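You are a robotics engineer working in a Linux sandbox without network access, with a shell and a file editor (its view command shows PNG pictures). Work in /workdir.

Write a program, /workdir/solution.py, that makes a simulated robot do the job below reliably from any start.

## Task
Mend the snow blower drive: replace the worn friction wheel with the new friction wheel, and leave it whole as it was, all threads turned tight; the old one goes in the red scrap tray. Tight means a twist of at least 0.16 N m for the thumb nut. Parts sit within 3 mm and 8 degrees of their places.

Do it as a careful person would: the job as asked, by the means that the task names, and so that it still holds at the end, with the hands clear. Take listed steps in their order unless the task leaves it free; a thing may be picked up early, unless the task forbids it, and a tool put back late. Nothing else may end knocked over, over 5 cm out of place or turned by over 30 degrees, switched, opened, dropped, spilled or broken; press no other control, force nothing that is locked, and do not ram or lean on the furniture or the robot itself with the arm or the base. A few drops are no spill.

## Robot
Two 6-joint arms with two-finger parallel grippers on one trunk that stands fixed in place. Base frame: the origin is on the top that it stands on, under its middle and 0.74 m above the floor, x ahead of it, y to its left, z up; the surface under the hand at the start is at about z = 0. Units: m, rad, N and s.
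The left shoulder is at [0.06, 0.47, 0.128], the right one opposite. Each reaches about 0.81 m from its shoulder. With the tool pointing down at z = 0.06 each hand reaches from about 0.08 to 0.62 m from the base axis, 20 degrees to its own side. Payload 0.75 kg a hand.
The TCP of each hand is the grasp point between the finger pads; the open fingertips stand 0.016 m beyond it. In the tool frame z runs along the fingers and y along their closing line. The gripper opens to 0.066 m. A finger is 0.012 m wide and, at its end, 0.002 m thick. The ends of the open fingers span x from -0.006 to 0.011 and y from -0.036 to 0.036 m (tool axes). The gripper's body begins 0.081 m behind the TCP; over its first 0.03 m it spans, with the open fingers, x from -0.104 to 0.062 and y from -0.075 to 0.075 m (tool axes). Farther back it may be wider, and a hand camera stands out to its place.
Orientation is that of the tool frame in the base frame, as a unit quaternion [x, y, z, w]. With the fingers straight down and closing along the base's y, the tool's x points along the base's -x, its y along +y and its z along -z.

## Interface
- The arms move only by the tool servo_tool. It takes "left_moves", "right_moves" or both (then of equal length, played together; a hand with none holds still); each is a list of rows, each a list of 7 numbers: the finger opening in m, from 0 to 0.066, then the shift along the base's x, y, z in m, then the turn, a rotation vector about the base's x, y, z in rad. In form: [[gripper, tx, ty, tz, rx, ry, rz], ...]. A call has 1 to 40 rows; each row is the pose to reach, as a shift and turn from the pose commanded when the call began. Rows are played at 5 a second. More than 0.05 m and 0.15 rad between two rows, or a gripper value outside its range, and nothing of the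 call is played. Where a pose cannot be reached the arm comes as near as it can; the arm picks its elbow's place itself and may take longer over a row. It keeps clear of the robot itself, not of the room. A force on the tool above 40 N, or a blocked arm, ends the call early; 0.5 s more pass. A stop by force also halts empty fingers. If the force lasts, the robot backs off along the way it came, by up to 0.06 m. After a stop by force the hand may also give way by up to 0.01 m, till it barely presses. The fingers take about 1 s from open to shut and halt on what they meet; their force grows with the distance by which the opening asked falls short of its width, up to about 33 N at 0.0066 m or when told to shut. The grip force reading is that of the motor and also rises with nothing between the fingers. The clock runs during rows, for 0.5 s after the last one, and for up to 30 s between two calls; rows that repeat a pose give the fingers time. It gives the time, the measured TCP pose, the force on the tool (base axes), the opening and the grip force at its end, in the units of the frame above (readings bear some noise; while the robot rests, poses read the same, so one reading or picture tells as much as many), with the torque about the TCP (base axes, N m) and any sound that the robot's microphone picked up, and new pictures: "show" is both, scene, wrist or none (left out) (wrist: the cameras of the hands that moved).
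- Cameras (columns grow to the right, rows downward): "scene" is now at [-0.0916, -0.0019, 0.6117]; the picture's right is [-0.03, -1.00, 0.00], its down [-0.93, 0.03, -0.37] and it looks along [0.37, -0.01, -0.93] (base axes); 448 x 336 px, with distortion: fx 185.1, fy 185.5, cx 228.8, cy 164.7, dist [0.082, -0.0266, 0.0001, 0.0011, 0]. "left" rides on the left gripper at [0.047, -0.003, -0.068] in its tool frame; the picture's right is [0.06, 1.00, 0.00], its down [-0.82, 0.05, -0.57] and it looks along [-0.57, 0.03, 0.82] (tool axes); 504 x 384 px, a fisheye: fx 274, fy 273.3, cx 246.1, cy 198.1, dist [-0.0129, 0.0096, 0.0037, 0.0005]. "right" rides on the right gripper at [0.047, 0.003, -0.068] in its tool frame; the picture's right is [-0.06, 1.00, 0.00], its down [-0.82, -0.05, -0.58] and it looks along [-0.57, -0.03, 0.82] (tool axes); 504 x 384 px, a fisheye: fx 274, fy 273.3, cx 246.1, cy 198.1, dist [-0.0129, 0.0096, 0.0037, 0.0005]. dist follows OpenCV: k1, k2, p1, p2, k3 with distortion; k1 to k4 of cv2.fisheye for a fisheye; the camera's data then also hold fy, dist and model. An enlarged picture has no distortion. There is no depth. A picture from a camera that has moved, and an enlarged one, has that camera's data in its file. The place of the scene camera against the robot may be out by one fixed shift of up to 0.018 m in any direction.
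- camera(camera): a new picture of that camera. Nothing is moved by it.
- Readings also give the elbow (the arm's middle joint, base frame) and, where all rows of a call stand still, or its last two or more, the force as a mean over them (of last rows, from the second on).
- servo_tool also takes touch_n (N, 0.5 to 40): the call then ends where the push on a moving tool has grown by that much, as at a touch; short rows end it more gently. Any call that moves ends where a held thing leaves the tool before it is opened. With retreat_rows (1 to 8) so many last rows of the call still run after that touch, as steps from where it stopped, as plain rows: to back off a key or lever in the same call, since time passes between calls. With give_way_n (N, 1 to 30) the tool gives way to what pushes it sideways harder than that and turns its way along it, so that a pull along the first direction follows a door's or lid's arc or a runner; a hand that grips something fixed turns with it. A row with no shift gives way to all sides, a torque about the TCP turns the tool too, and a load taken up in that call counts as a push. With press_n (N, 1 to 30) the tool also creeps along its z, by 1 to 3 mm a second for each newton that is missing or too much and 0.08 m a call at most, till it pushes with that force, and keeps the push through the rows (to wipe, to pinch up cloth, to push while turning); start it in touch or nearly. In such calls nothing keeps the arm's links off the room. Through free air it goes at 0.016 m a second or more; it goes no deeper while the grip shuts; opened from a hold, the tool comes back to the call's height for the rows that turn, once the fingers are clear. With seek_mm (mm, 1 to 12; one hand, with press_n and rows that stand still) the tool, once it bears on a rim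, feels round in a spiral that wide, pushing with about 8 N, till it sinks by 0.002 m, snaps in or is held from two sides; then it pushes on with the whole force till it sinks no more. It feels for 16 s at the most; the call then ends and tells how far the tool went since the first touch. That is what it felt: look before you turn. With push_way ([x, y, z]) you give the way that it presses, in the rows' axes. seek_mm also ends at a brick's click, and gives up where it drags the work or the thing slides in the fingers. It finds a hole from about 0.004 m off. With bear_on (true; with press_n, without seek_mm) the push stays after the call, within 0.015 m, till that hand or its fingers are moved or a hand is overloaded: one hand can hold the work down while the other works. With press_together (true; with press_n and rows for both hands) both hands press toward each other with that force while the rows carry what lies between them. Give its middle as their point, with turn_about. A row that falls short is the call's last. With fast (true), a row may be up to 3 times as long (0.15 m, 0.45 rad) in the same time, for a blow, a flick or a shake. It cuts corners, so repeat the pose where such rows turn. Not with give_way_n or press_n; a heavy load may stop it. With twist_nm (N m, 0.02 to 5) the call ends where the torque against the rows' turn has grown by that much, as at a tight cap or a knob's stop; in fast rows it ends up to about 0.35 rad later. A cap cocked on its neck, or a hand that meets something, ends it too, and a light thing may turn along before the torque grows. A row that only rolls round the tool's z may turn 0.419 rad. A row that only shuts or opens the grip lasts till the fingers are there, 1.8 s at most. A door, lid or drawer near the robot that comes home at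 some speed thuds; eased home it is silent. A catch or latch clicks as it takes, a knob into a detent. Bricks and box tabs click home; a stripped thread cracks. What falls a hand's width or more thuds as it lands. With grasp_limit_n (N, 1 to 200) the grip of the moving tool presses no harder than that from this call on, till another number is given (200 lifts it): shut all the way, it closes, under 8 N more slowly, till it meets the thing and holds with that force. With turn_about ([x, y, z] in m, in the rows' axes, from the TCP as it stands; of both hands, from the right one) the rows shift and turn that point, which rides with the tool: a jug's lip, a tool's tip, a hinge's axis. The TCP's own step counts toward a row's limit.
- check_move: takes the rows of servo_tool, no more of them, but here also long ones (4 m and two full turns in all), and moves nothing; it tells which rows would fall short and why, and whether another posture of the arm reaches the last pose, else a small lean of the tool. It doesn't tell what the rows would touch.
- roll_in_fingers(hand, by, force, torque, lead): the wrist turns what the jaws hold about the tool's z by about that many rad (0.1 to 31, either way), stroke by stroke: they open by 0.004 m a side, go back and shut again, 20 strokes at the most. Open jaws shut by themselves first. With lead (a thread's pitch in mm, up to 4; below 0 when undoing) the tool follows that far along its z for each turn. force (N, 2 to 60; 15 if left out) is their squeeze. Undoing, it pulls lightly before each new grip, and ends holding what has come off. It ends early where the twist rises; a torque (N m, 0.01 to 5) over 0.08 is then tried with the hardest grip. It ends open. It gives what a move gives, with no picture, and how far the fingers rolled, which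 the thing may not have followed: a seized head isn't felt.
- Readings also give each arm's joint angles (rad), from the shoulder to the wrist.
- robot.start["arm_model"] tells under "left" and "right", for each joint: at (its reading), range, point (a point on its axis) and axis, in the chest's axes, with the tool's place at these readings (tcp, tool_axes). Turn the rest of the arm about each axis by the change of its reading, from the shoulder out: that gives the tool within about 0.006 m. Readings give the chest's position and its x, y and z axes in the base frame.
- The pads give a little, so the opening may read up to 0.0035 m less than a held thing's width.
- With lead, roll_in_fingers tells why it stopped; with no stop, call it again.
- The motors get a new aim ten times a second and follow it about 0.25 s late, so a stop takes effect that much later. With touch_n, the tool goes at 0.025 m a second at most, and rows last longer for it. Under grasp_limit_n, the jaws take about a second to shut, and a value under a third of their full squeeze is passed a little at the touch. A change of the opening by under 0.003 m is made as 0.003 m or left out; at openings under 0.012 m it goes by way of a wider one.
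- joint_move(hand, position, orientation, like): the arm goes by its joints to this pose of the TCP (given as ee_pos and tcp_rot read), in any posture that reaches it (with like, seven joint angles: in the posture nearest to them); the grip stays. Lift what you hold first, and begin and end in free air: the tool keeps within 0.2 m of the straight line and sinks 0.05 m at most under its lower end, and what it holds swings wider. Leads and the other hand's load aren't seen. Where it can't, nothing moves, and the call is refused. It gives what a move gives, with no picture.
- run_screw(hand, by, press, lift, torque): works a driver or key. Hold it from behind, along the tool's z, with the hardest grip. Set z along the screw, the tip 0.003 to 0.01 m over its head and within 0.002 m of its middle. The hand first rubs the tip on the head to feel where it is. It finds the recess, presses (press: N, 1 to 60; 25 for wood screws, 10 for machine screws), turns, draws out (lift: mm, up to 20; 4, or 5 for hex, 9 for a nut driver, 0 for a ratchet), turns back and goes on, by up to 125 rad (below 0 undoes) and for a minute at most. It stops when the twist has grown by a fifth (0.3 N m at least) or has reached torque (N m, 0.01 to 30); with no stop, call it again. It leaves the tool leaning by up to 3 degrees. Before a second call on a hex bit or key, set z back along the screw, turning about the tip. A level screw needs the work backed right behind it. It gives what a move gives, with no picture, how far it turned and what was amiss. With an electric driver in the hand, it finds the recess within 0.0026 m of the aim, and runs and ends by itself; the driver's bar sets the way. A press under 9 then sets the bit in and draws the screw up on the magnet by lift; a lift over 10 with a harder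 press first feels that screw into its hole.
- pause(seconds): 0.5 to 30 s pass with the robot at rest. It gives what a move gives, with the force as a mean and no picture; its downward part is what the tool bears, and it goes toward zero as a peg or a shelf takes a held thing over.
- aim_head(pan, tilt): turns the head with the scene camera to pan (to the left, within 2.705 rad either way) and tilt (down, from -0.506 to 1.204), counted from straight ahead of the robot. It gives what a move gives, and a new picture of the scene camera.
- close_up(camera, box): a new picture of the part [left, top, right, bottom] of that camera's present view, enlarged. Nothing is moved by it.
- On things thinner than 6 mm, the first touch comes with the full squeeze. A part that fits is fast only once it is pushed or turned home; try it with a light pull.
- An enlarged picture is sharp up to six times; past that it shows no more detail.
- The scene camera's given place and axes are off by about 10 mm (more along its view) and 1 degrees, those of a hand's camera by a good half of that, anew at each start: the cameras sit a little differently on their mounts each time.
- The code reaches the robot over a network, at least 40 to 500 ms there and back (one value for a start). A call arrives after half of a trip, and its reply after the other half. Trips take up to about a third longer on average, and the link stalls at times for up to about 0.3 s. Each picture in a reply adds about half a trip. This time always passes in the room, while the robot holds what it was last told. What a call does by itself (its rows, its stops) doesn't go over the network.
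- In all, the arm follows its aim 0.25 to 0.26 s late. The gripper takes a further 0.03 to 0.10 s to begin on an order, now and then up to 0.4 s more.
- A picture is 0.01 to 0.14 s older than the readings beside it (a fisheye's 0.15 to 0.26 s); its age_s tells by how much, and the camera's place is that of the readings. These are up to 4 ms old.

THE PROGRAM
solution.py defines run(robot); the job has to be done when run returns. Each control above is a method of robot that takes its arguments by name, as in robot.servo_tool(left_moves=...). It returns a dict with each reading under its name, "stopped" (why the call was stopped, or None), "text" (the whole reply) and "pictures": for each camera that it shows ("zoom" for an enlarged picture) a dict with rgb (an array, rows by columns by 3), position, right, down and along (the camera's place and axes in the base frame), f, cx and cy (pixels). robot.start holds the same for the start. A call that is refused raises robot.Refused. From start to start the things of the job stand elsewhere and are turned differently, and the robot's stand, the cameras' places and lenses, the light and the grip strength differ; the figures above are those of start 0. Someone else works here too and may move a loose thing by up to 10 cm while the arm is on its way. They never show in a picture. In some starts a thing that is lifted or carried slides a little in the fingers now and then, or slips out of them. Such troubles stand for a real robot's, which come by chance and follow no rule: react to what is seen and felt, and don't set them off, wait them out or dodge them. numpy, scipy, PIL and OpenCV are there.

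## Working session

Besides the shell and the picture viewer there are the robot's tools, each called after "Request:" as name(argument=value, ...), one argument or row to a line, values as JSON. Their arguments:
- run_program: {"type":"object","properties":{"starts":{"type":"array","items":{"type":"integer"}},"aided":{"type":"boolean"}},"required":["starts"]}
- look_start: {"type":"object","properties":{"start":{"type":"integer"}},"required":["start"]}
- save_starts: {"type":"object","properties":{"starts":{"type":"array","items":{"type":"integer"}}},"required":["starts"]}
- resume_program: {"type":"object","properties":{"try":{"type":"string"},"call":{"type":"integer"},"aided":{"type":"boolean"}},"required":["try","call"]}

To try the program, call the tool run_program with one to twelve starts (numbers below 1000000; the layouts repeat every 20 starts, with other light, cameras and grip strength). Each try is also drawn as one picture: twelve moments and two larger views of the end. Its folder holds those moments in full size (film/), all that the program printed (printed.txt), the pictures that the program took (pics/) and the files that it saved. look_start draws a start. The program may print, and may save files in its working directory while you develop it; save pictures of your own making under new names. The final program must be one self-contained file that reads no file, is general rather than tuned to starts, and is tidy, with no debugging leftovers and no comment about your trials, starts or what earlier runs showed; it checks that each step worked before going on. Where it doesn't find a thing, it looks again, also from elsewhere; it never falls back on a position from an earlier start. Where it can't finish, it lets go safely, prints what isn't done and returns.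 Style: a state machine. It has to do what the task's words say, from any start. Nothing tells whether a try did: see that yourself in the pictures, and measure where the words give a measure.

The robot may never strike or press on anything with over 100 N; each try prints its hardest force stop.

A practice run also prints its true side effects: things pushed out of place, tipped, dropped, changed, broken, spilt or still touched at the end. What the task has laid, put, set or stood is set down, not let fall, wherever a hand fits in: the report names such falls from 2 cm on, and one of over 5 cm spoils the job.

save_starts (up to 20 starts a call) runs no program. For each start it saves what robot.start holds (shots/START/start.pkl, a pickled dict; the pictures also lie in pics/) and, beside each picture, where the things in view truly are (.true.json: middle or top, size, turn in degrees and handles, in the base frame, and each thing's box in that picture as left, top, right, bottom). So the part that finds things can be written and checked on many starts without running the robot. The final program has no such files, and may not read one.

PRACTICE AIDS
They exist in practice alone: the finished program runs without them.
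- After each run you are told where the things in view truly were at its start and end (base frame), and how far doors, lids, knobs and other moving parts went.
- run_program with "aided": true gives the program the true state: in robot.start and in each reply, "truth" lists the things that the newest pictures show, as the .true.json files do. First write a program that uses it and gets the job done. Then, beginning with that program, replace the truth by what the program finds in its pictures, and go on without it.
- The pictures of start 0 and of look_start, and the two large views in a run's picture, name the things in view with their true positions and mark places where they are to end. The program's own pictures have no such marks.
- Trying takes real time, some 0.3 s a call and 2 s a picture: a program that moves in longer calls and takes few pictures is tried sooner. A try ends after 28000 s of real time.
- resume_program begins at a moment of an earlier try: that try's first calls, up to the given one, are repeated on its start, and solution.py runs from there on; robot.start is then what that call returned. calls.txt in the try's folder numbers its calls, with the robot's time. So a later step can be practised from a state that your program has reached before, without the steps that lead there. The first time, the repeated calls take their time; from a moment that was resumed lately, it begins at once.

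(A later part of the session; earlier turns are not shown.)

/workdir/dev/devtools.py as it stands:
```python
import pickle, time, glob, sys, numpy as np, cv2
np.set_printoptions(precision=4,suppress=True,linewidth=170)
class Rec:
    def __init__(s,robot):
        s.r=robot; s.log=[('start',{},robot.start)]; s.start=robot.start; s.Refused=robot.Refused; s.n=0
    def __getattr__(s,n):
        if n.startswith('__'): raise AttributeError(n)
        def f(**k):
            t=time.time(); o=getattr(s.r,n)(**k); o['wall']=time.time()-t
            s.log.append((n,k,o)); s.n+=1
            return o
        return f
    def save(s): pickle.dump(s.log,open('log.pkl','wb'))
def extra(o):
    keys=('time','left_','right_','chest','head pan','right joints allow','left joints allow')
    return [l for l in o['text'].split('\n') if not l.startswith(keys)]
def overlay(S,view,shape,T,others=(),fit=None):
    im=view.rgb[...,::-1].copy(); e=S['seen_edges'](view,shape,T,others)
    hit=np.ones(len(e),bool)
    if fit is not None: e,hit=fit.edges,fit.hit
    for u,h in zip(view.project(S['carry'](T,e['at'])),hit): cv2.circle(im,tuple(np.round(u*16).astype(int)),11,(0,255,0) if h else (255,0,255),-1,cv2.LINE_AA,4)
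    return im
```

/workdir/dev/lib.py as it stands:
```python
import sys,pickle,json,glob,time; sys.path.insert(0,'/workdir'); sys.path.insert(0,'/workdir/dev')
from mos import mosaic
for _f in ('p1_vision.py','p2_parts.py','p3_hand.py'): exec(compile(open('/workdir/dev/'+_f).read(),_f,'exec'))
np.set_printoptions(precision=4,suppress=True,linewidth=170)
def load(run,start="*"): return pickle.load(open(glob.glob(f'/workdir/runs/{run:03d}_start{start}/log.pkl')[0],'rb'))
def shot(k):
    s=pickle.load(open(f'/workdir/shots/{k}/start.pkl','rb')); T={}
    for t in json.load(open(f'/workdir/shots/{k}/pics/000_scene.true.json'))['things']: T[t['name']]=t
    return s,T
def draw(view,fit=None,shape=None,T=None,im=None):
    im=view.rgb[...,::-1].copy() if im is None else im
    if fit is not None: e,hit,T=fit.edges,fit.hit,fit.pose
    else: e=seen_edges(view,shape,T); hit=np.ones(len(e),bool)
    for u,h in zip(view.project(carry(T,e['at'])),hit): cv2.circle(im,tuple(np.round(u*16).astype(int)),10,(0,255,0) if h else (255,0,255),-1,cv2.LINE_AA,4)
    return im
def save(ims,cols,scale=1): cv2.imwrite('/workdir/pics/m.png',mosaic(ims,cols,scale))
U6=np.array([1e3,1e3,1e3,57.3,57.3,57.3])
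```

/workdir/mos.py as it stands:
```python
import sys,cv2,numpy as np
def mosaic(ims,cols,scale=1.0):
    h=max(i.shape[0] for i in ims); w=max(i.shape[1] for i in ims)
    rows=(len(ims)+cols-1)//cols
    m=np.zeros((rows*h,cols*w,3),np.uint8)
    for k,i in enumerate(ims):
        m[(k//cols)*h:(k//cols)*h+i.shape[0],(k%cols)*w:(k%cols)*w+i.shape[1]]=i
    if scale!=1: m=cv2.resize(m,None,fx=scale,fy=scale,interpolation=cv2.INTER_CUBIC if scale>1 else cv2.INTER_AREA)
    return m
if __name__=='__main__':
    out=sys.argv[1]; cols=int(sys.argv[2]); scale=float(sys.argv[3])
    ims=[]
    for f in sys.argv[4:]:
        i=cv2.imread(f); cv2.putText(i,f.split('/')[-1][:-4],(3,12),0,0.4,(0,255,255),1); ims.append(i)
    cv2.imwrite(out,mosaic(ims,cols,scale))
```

```bash
cd /workdir/dev; cat xbase.py; cat x2.py; cat t1.py
```

```text
import sys; sys.path.insert(0,'/workdir/dev')
from devtools import *
def drive_shape(bearing=True,nuts=(0,1,2)):
    s=SHAFT+WORN.shifted(0,0,50)+PLATE.shifted(0,0,53)
    if bearing: s=s+BEARING.shifted(0,0,105)
    for k in nuts: s=s+NUT.shifted(*STUDS[k],56)
    return s
U6=np.array([1e3,1e3,1e3,57.3,57.3,57.3])
class X:
    def __init__(s,r,resume=None):
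        s.r=r; s.base=0
        if resume:
            st=pickle.load(open(glob.glob(f'/workdir/runs/{resume[0]:03d}_*/state_{resume[1]}.pkl')[0],'rb')); s.base=resume[1]
            r.start={**st['last'],**r.start}
        s.link=Link(r); s.h=Hand(s.link,'right'); s.o=Hand(s.link,'left')
        if resume:
            s.h.__dict__.update(st['h']); s.o.__dict__.update(st['o']); s.c=st['c']; s.k=st['k']
        else: s.c=np.array(s.tr('ball bearing')[0][0])*[1,1,0]; s.k={}
        s.D=flat(s.c)
    def mark(s,name=''):
        d=lambda h:{k:v for k,v in h.__dict__.items() if k!='link'}
        n=s.r.n+s.base; pickle.dump(dict(last={k:v for k,v in s.link.last.items() if k!='pictures'},h=d(s.h),o=d(s.o),c=s.c,k=s.k),open(f'state_{n}.pkl','wb')); print('MARK',n,name)
    def tr(s,n): return [(x['centre'],x['yaw'],x['tilt']) for x in s.link.last['truth'] if x['name']==n]
    def say(s,t,G=None):
        h=s.h
        print(s.r.n,t,((h.tool[:3,3]-s.c)*1e3).round(1),'hd %.0f'%(heading_of(h.tool)/DEG),'' if G is None else 'miss %s'%(difference(G,h.tool)*U6).round(1),'F',h.read('wrist_force'),'T',h.read('torque'),'w',h.width,h.read('grasp_force'),(s.link.last['stopped'] or '')[:70],extra(s.link.last))
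    def loc(s,shape,slack=0.006):
        h=s.h; v=h.look(); f=Fit(v,shape,s.D,[.005,.005,.005,.04,.04,.08],pose(None,v.tool[:3,3]),slack=slack); h.correct(v,f.pose,s.D)
        print(s.r.n,'loc',round(f.share(),2),(h.error*U6).round(2),(f.doubt*U6).round(2))
    def go(s,G,**k): s.h.move(G,exact=True,**k); s.h.settle(G,tries=3)
def run(robot):
    r=Rec(robot)
    try: main(r)
    finally: r.save()
def roll_rows(opening,shift,axis,angle,pre=np.zeros(3)):
    n=int(np.ceil(abs(angle)/0.4))
    return [[opening,*shift,*rotvec(pose(turn(axis*angle*k/n)@turn(pre)))] for k in range(1,n+1)]
def swing(h,n,c):
    az=h.azimuth(n); out=np.arctan2(*(n-c)[1::-1]); best=None
    for mid in (out+np.pi,out):
        d=wrap(mid-az); lo,hi=max(d-50*DEG,-163*DEG),min(d+50*DEG,163*DEG)
        if hi-lo>80*DEG and (best is None or np.cos(mid)<best[0]): best=(np.cos(mid),az+lo,az+hi)
    return best[1:]
def turn_to(h,hd):
    az=h.joints[0]; a=wrap(hd-az)-wrap(heading_of(h.tool)-az)
    if abs(a)>0.3: h.servo(roll_rows(h.opening,[0,0,0],-h.reading[:3,2],a))
def unscrew(x,k,S):
    h=x.h; n=x.c+np.r_[STUDS[k],0]*MM; lo,hi=swing(h,n,x.c); A=hi-lo; print('swing',lo/DEG,hi/DEG)
    turn_to(h,lo); h.opening=0.036
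    at=lambda z:pose(pointing_down(lo),n+[0,0,z])@pose(None,[-0.0025,0,0])
    h.move(at(0.15)); x.loc(S,0.01); x.go(at(0.112)); x.loc(S); x.go(at(0.0895),step=0.01); x.say('down',at(0.0895))
    z=0.0895; rise=1.25*MM*A/2/np.pi; ax=-h.reading[:3,2]
    for i in range(40):
        m=difference(at(z),h.tool)*0.5; z0=h.tool[2,3]
        rows=[[0.034,*m],[0,*m]]+roll_rows(0,m[:3],ax,A,m[3:]); last=np.array(rows[-1]); last[3]+=0.004; rows+=[last]*2
        h.opening=0; rep=h.servo(rows); dz=h.tool[2,3]-z0; F=h.read('wrist_force')
        print(i,'miss',(m*2*U6).round(1),'dz %.1f'%(dz*1e3),F,h.read('torque'),h.width,[t for t in x.tr('thumb nut') if norm(t[0][:2]-n[:2])<0.02],extra(rep))
        if dz>0.003 or F[2]>-2:
            h.servo([[0,0,0,0.006,0,0,0]]*2); x.say('pull')
            if h.tool[2,3]>z0+0.006: break
            h.servo([[0,0,0,-0.006,0,0,0]])
        s=[0,0,rise-0.004]; z+=rise
        h.opening=0.034; h.servo([[0.034,0,0,0,0,0,0],[0.034,*s,0,0,0]]+roll_rows(0.034,s,ax,-A))
    h.move(moved(h.tool,[0,0,0.03]),step=0.01); x.say('off')
def park(x,p,ztouch,hd=None):
    h=x.h; h.move(pose(h.tool[:3,:3],np.r_[h.tool[:2,3],max(0.135+ztouch,h.tool[2,3])]))
    if hd is None: hd=h.azimuth(p)
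    turn_to(h,hd); P=pose(pointing_down(hd),np.r_[p,0.135+ztouch]); h.move(P); x.say('over')
    if h.width<0.005: print('LOST'); return
    h.move(moved(P,[0,0,-0.12])); h.move(moved(P,[0,0,-0.15]),step=0.004,touch_n=4); x.say('touch')
    h.grip(min(OPEN,h.width+0.016)); h.move(moved(h.tool,[0,0,0.04]),step=0.015); h.look(); h.move(moved(P,[0,0,0]))
def photos(x,c,hds,zs,name):
    h=x.h; h.grip(OPEN); i=x.r.n+1; idx=[]
    for hd in hds:
        turn_to(h,hd)
        for z in zs:
            h.move(pose(pointing_down(hd),np.r_[c[:2],z])); h.look(); idx.append(x.r.n)
    print('PHOTOS',name,idx)
def run(robot):
    r=Rec(robot)
    try: main(r)
    finally: r.save()
def main(r):
    x=X(r,(8,76)); h=x.h; c=x.c
    park(x,c[:2]+[0.0,-0.14],0.027)
    unscrew(x,0,drive_shape(False,(0,1))); park(x,c[:2]+[0.05,-0.14],0.033); x.mark('nut0 parked')
    unscrew(x,1,drive_shape(False,(1,))); park(x,c[:2]+[-0.05,-0.14],0.033); x.mark('nuts parked')
    az=h.azimuth(c)
    photos(x,c,[az-1,az+1,az],[0.17,0.14],'plate stage')
    S=drive_shape(False,())
    G=pose(pointing_down(az),c+[0,0,0.11])@pose(None,[-0.003,0,0]); x.go(G); h.look()
    G=moved(G,[0,0,-0.037]); x.go(G,step=0.01); x.say('at collar',G); h.look(); x.mark('at collar')
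    h.grip(0.0); x.say('grip'); h.move(moved(G,[0,0,0.025]),step=0.005); x.say('lift'); h.look(); h.move(moved(G,[0,0,0.085]),step=0.01); x.say('lift'); h.look(); print(x.tr('clamp plate'))
    park(x,np.array([0.29,-0.37]),0.02); x.mark('plate parked')
    photos(x,np.array([0.29,-0.37]),[h.azimuth([0.29,-0.37])+a for a in (1,0)],[0.07,0.12],'plate alone')
    h.move(moved(h.tool,[0,0,0.05]))
    photos(x,c,[az-1,az+1,az],[0.17,0.14],'wheel stage')
    G=pose(pointing_down(az),c+[0,0,0.11])@pose(None,[-0.003,0,0]); x.go(G); h.look()
    G=moved(G,[0,0,-0.035]); x.go(G,step=0.01); x.say('at hub',G); h.look(); x.mark('at hub')
    h.grip(0.0); x.say('grip'); h.move(moved(G,[0,0,0.025]),step=0.005); x.say('lift'); h.look(); h.move(moved(G,[0,0,0.095]),step=0.01); x.say('lift'); h.look(); print(x.tr('worn friction wheel'))
    park(x,np.array([0.13,-0.08]),0.025); x.mark('worn parked')
    photos(x,c,[az-1,az+1,az],[0.17,0.14],'bare stage'); x.mark('end')
from lib import *
DRIVE=SHAFT+WORN.shifted(0,0,50)+CLAMPED_PLATE.shifted(0,0,53)+BEARING.shifted(0,0,105)
for at in STUDS: DRIVE=DRIVE+NUT.shifted(*at,56)
for k in range(20):
    s,T=shot(k); v=View(s['pictures']['scene']); out=[]
    for name,shape,step,yaws in (('ball bearing',DRIVE,0.004,np.arange(0,120,15)*DEG),('new friction wheel',NEW,0.006,[0]),('red scrap tray',TRAY,0.01,np.arange(0,90,10)*DEG)):
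        t=time.time(); c=np.array(T[name]['centre'][:2])
        b=search(v,shape,flat((0.25,0,0)),0.42,step,yaws)
        out.append(' '.join('%.2f(%d)'%(sc,norm(P[:2,3]-c)*1e3) for sc,P in b)+' y%d %.1fs'%(yaw_of(b[0][1])/DEG,time.time()-t))
    print(k,' | '.join(out))
```

View /workdir/start0/pics/000_scene.png

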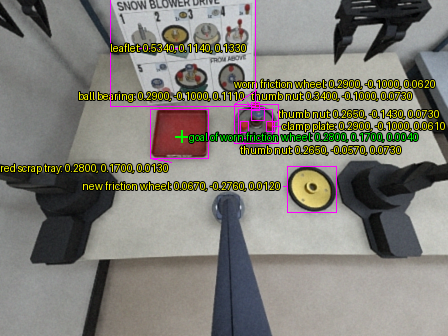

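```bash
cd /workdir; ls runs; cat shots/0/pics/000_scene.true.json; cat dev/show.py dev/t2.py dev/t3.py; ls runs/009*; cat runs/009*/printed.txt | tail -40; nproc
```

```text
002_start1
003_start3
004_start0
005_start12
005_start14
005_start2
006_start0
007_start0
008_start0
009_start0
010_start0
011_start0
012_start17
012_start8
{"time_s": 0.0, "things": [{"name": "new friction wheel", "centre": [0.067, -0.276, 0.012], "size": [0.151, 0.151, 0.024], "yaw": 172.0, "tilt": 0, "foot_top_z": [0.0, 0.024], "box": [287, 166, 336, 212]}, {"name": "clamp plate", "centre": [0.29, -0.1, 0.061], "size": [0.123, 0.123, 0.016], "yaw": -90.0, "tilt": 0, "foot_top_z": [0.053, 0.069], "box": [238, 109, 272, 138]}, {"name": "thumb nut", "centre": [0.34, -0.1, 0.073], "size": [0.027, 0.027, 0.033], "yaw": -90.0, "tilt": 0, "foot_top_z": [0.056, 0.089], "box": [251, 102, 259, 110]}, {"name": "thumb nut", "centre": [0.265, -0.057, 0.073], "size": [0.027, 0.027, 0.033], "yaw": -90.0, "tilt": 0, "foot_top_z": [0.056, 0.089], "box": [240, 121, 248, 132]}, {"name": "thumb nut", "centre": [0.265, -0.143, 0.073], "size": [0.027, 0.027, 0.033], "yaw": -90.0, "tilt": 0, "foot_top_z": [0.056, 0.089], "box": [266, 121, 274, 131]}, {"name": "ball bearing", "centre": [0.29, -0.1, 0.111], "size": [0.04, 0.04, 0.012], "yaw": -90.0, "tilt": 0, "foot_top_z": [0.105, 0.117], "box": [251, 107, 264, 120]}, {"name": "worn friction wheel", "centre": [0.29, -0.1, 0.062], "size": [0.151, 0.151, 0.024], "yaw": -90.0, "tilt": 0, "foot_top_z": [0.05, 0.074], "box": [234, 104, 278, 143]}, {"name": "scrap", "top": [0.28, 0.17, 0.004], "size": [0.184, 0.184], "yaw": -90.0}, {"name": "red scrap tray", "centre": [0.28, 0.17, 0.013], "size": [0.19, 0.19, 0.025], "yaw": -90.0, "tilt": 0, "foot_top_z": [0.0, 0.025], "box":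 [150, 109, 208, 158]}, {"name": "leaflet", "centre": [0.534, 0.114, 0.133], "size": [0.42, 0.193, 0.265], "yaw": -82.0, "tilt": 0, "foot_top_z": [0.0, 0.265], "box": [110, -10, 255, 106]}]}# show.py run start cols scale idx...
from v import *
import sys; sys.path.insert(0,'/workdir')
from mos import mosaic
L=load(int(sys.argv[1]),sys.argv[2]); ims=[]
for a in sys.argv[5:]:
    for c,p in L[int(a)][2].get('pictures',{}).items():
        im=p['rgb'][...,::-1].copy(); cv2.putText(im,a+' '+c,(3,12),0,0.45,(0,255,255),1); ims.append(im)
cv2.imwrite('/workdir/pics/m.png',mosaic(ims,int(sys.argv[3]),float(sys.argv[4])))
from lib import *
L=load(7,0)+load(8,0)[1:]*0
L=L[:31]+load(8,0)[1:]+load(9,0)[1:]
rd=lambda o:pose(Rotation.from_quat(o['right_tcp_rot']).as_matrix(),o['right_ee_pos'])
C=rd(L[0][2]); last=C
for i,(n,k,o) in enumerate(L):
    if n!='servo_tool': continue
    r=np.array(k['right_moves']); T=rd(o)
    if o['stopped'] and 'measured one' in o['stopped']: C=T.copy(); print(i,'rebased')
    elif o['stopped']: C=displaced(C,r[-1,1:]*np.r_[np.ones(6)]*0.8); print(i,'touch')
    else: C=displaced(C,r[-1,1:])
    if i<36 or 70<i<125 and i%2==0 or i>225 and i%4==0: print(i,'hd %.0f'%(heading_of(T)/DEG),'cmd-meas',((C-T)[:3,3]*1e3).round(1),((C-T)[:2,2]/DEG).round(2),'w',o['right_width'])
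from lib import *
ims=[]
for k in (5,15,3,17):
    s,T=shot(k); v=View(s['pictures']['scene'])
    xs,ys=np.arange(0.7,-0.1,-0.004),np.arange(0.8,-0.8,-0.004)
    P=np.stack(np.broadcast_arrays(xs[:,None],ys[None],0.0),-1); uv=v.project(P).astype(np.float32)
    im=cv2.remap(v.rgb[...,::-1],uv[...,0],uv[...,1],cv2.INTER_LINEAR)
    g=np.log(cv2.GaussianBlur(v.rgb.astype(np.float32),(0,0),0.8)+20)
    e=np.hypot(cv2.Sobel(g,-1,1,0),cv2.Sobel(g,-1,0,1)).max(-1)/8
    E=cv2.remap(e,uv[...,0],uv[...,1],cv2.INTER_LINEAR,borderValue=1)
    im2=im.copy(); im2[E>0.025]=(255,0,255); im2[E>0.05]=(0,0,255)
    for x in np.arange(0,0.7,0.1):
        for y in np.arange(-0.7,0.8,0.1): cv2.circle(im,(int((0.8-y)/0.004),int((0.7-x)/0.004)),1,(0,255,0),-1)
    ims+=[im,im2]
save(ims,2,1.6)
calls.txt
film
film.png
log.pkl
pics
printed.txt
solution.py
state_159.pkl
state_225.pkl
state_250.pkl
state_264.pkl
state_302.pkl
state_316.pkl
state_332.pkl
10 miss [ 0.6 -0.6  0.5 -0.1 -0.2  0.2] dz 0.5 [ 1.8  1.8 -8.7] [ 0.46 -0.26 -0.05] 0.0254 [([0.265, -0.057, 0.077], -77.0, 0)] []
11 miss [ 0.2 -0.3  0.   0.1  0.1 -0.2] dz 0.6 [ 0.7  1.5 -7.2] [ 0.4  -0.25 -0.04] 0.0254 [([0.265, -0.057, 0.077], 23.0, 0)] []
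12 miss [-0.4  0.2 -0.1 -0.1 -0.1 -0.2] dz 0.8 [ 0.3  2.4 -6.7] [ 0.4  -0.21 -0.09] 0.0256 [([0.265, -0.057, 0.077], 122.0, 0)] []
13 miss [ 0.  -0.1  0.4  0.  -0.   0.3] dz 1.0 [ 1.1  1.6 -9.2] [ 0.38 -0.17 -0.01] 0.0254 [([0.265, -0.057, 0.078], -138.0, 0)] []
14 miss [ 0.3 -0.3  0.1 -0.   0.2 -0. ] dz 1.1 [ 1.2  0.9 -7.8] [ 0.47 -0.27 -0.05] 0.0254 [([0.265, -0.057, 0.078], -39.0, 0)] []
15 miss [-0.4  0.   0.1 -0.1 -0.2 -0. ] dz 0.8 [ 1.3  1.  -8.2] [ 0.51 -0.21 -0.06] 0.0254 [([0.265, -0.057, 0.078], 61.0, 0)] []
16 miss [-0.3  0.3 -0.2  0.1  0.1 -0. ] dz 1.2 [ 0.6  0.8 -6.5] [ 0.39 -0.24 -0.05] 0.0254 [([0.265, -0.057, 0.079], 160.0, 0)] []
17 miss [ 1.1  0.   0.1  0.2 -0.  -0. ] dz 0.6 [-0.2  0.  -6.1] [ 0.38 -0.21 -0.05] 0.0256 [([0.265, -0.057, 0.079], -100.0, 0)] []
18 miss [-0.7 -0.2  0.4 -0.2 -0.1 -0. ] dz 1.1 [ 1.4  2.3 -7.3] [ 0.4  -0.22 -0.04] 0.0254 [([0.265, -0.057, 0.079], -1.0, 0)] []
19 miss [ 0.5  0.2 -0.3 -0.1 -0.1 -0.3] dz 0.7 [ 1.3  0.8 -7.4] [ 0.31 -0.27 -0.04] 0.0256 [([0.265, -0.057, 0.08], 99.0, 0)] []
20 miss [-1.2 -0.4  0.2 -0.   0.1  0.3] dz 1.0 [ 0.9  1.  -7.8] [ 0.42 -0.24 -0.06] 0.0254 [([0.265, -0.057, 0.08], -161.0, 0)] []
21 miss [-0.1 -0.2  0.1 -0.   0.1 -0.1] dz 8.9 [-1.1 -2.8 -0.4] [-0.02 -0.07  0.01] 0.0254 [([0.263, -0.058, 0.089], -62.0, 1)] []
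139 pull [-27.3  43.3 109.7] hd 170  F [-1.4 -2.2 -1.1] T [-0.01 -0.02  0.  ] w 0.0254 32.8  []
140 off [-26.8  45.  131.5] hd 170  F [-0.2  0.  -1.6] T [-0.02  0.02  0.  ] w 0.0254 33.3  []
143 over [ -49.9 -135.5  171. ] hd 51  F [1.  2.2 0.3] T [-0.03  0.02 -0.03] w 0.0254 33.2  []
145 touch [ -49.7 -141.    33.8] hd 52  F [-0.5 -0.1  2.4] T [ 0.08 -0.02  0.  ] w 0.0254 33.0 stopped in row 8 (right hand): the force on the tool changed by as muc ["stopped in row 8 (right hand): the force on the tool changed by as much as was asked; the commanded pose now lies on the row's line, as far along as the tool got"]
MARK 225 nuts parked
PHOTOS plate stage [153, 155, 158, 160, 163, 165]
173 at collar [ 1.2  2.7 72.8] hd 58 miss [ 0.4 -0.2  0.2  0.1 -0.  -0.1] F [-1.9 -2.4 -0.3] T [ 0.05 -0.02 -0.03] w 0.0661 0.0  []
MARK 250 at collar
175 grip [ 1.8  2.9 73.2] hd 58  F [-2.1 -2.   0.6] T [-0.18 -0.15 -0.09] w 0.0515 32.7  []
176 lift [ 1.   2.6 84.3] hd 58  F [ 0.6  2.3 -5.1] T [0.04 0.   0.01] w 0.0515 33.2  []
178 lift [  2.6   3.7 156.5] hd 58  F [-0.8  0.8 -4.3] T [ 0.05  0.03 -0.03] w 0.0515 33.4  []
[([0.291, -0.1, 0.145], -91.0, 0)]
182 over [   1.2 -263.9  168.3] hd 23  F [ 2.2  1.1 -2.8] T [ 0.   -0.04 -0.03] w 0.0515 33.1  []
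184 touch [  -1.1 -271.7   20.3] hd 23  F [ 1.6  0.6 -0.7] T [ 0.21 -0.11 -0.02] w 0.0515 33.5 stopped in row 7 (right hand): the force on the tool changed by as muc ["stopped in row 7 (right hand): the force on the tool changed by as much as was asked; the commanded pose now lies on the row's line, as far along as the tool got"]
MARK 264 plate parked
PHOTOS plate alone [192, 194, 197, 199]
PHOTOS wheel stage [204, 206, 209, 211, 214, 216]
225 at hub [ 1.3  2.6 75.3] hd 58 miss [ 0.3 -0.1 -0.3  0.1 -0.1 -0.1] F [-2.  -1.4 -0.5] T [ 0.02  0.04 -0.03] w 0.0661 0.1  []
MARK 302 at hub
227 grip [ 1.9  3.4 75.8] hd 58  F [-0.4 -1.5 -0.2] T [-0.08  0.08 -0.05] w 0.0392 32.5  []
228 lift [ 1.7  3.3 86.6] hd 58  F [ 1.2  2.9 -6.9] T [ 0.11 -0.04  0.03] w 0.0392 32.4  []
230 lift [  2.9   3.6 169.6] hd 58  F [-0.3  0.5 -5.9] T [0.03 0.02 0.02] w 0.0392 33.2  []
[([0.291, -0.101, 0.156], -90.0, 0)]
234 over [-136.4   19.8  167. ] hd 80  F [ 0.5  4.7 -2.2] T [-0.02  0.04  0.03] w 0.0392 32.3  ["right hand out of reach, approached as far as the arm can: row 6 (row 6: the arm would meet the robot's body; short by 0.021 m and 0.0 rad)"]
236 touch [-136.4   18.9  162.1] hd 80  F [ 1.9  3.7 -3. ] T [-0.03  0.03  0.01] w 0.0392 32.0  ["right hand out of reach, approached as far as the arm can: row 2 (row 2: the arm would meet the robot's body; short by 0.007 m and 0.0 rad)"]
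MARK 316 worn parked
PHOTOS bare stage [244, 246, 249, 251, 254, 256]
MARK 332 end
2
```

```bash
cd /workdir/dev; rm -f ../pics/m.png; python3 show.py 9 0 3 1 163 174 179 214 226 231 249 254 256; python3 - <<'E'
from lib import *
L=load(9,0)
print(L[184][2]['text'])
print(L[0][2].keys())
print(L[163][2].keys(), L[163][2]['pictures']['right'].keys())
E
```

```text
time: 550.1
left_ee_pos: [0.3966, 0.4696, 0.2904]
left_tcp_rot: [0.004, 1.0, 0.001, -0.01]
left_wrist_force: [-0.2, -0.7, -0.2]
left_torque: [0.0, 0.0, -0.01]
left_width: 0.0661
left_grasp_force: 0.0
left_joint angles: [0.002, -0.042, 0.0, 1.412, -0.002, 1.792, -0.005]
left_elbow: [0.1072, 0.4698, 0.4301]
right_ee_pos: [0.2869, -0.3736, 0.0203]
right_tcp_rot: [-0.17, 0.985, 0.011, 0.001]
right_wrist_force: [1.6, 0.6, -0.7]
right_torque: [0.21, -0.11, -0.02]
right_width: 0.0515
right_grasp_force: 33.5
right_joint angles: [0.384, -0.089, 0.0, 2.443, 0.03, 0.78, 0.021]
right_elbow: [0.0902, -0.4579, 0.4321]
right joints allow a turn about the tool's z of: [2.967, -2.967]
chest position: [-0.0001, -0.0001, 0.128]
chest axes: [[1.0, 0.0, 0.0], [0.0, 1.0, 0.0], [0.0, 0.0, 1.0]]
head pan, tilt: [-0.028, 1.196]
stopped in row 7 (right hand): the force on the tool changed by as much as was asked; the commanded pose now lies on the row's line, as far along as the tool got
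dict_keys(['stopped', 'text', 'time', 'left_ee_pos', 'left_tcp_rot', 'left_wrist_force', 'left_torque', 'left_width', 'left_grasp_force', 'left_joint angles', 'left_elbow', 'right_ee_pos', 'right_tcp_rot', 'right_wrist_force', 'right_torque', 'right_width', 'right_grasp_force', 'right_joint angles', 'right_elbow', 'chest position', 'chest axes', 'head pan, tilt', 'taken', 'truth', 'pictures', 'arm_model'])
dict_keys(['stopped', 'text', 'taken', 'truth', 'pictures', 'wall']) dict_keys(['position', 'right', 'down', 'along', 'f', 'cx', 'cy', 'fy', 'dist', 'model', 'age_s', 'rgb'])
```

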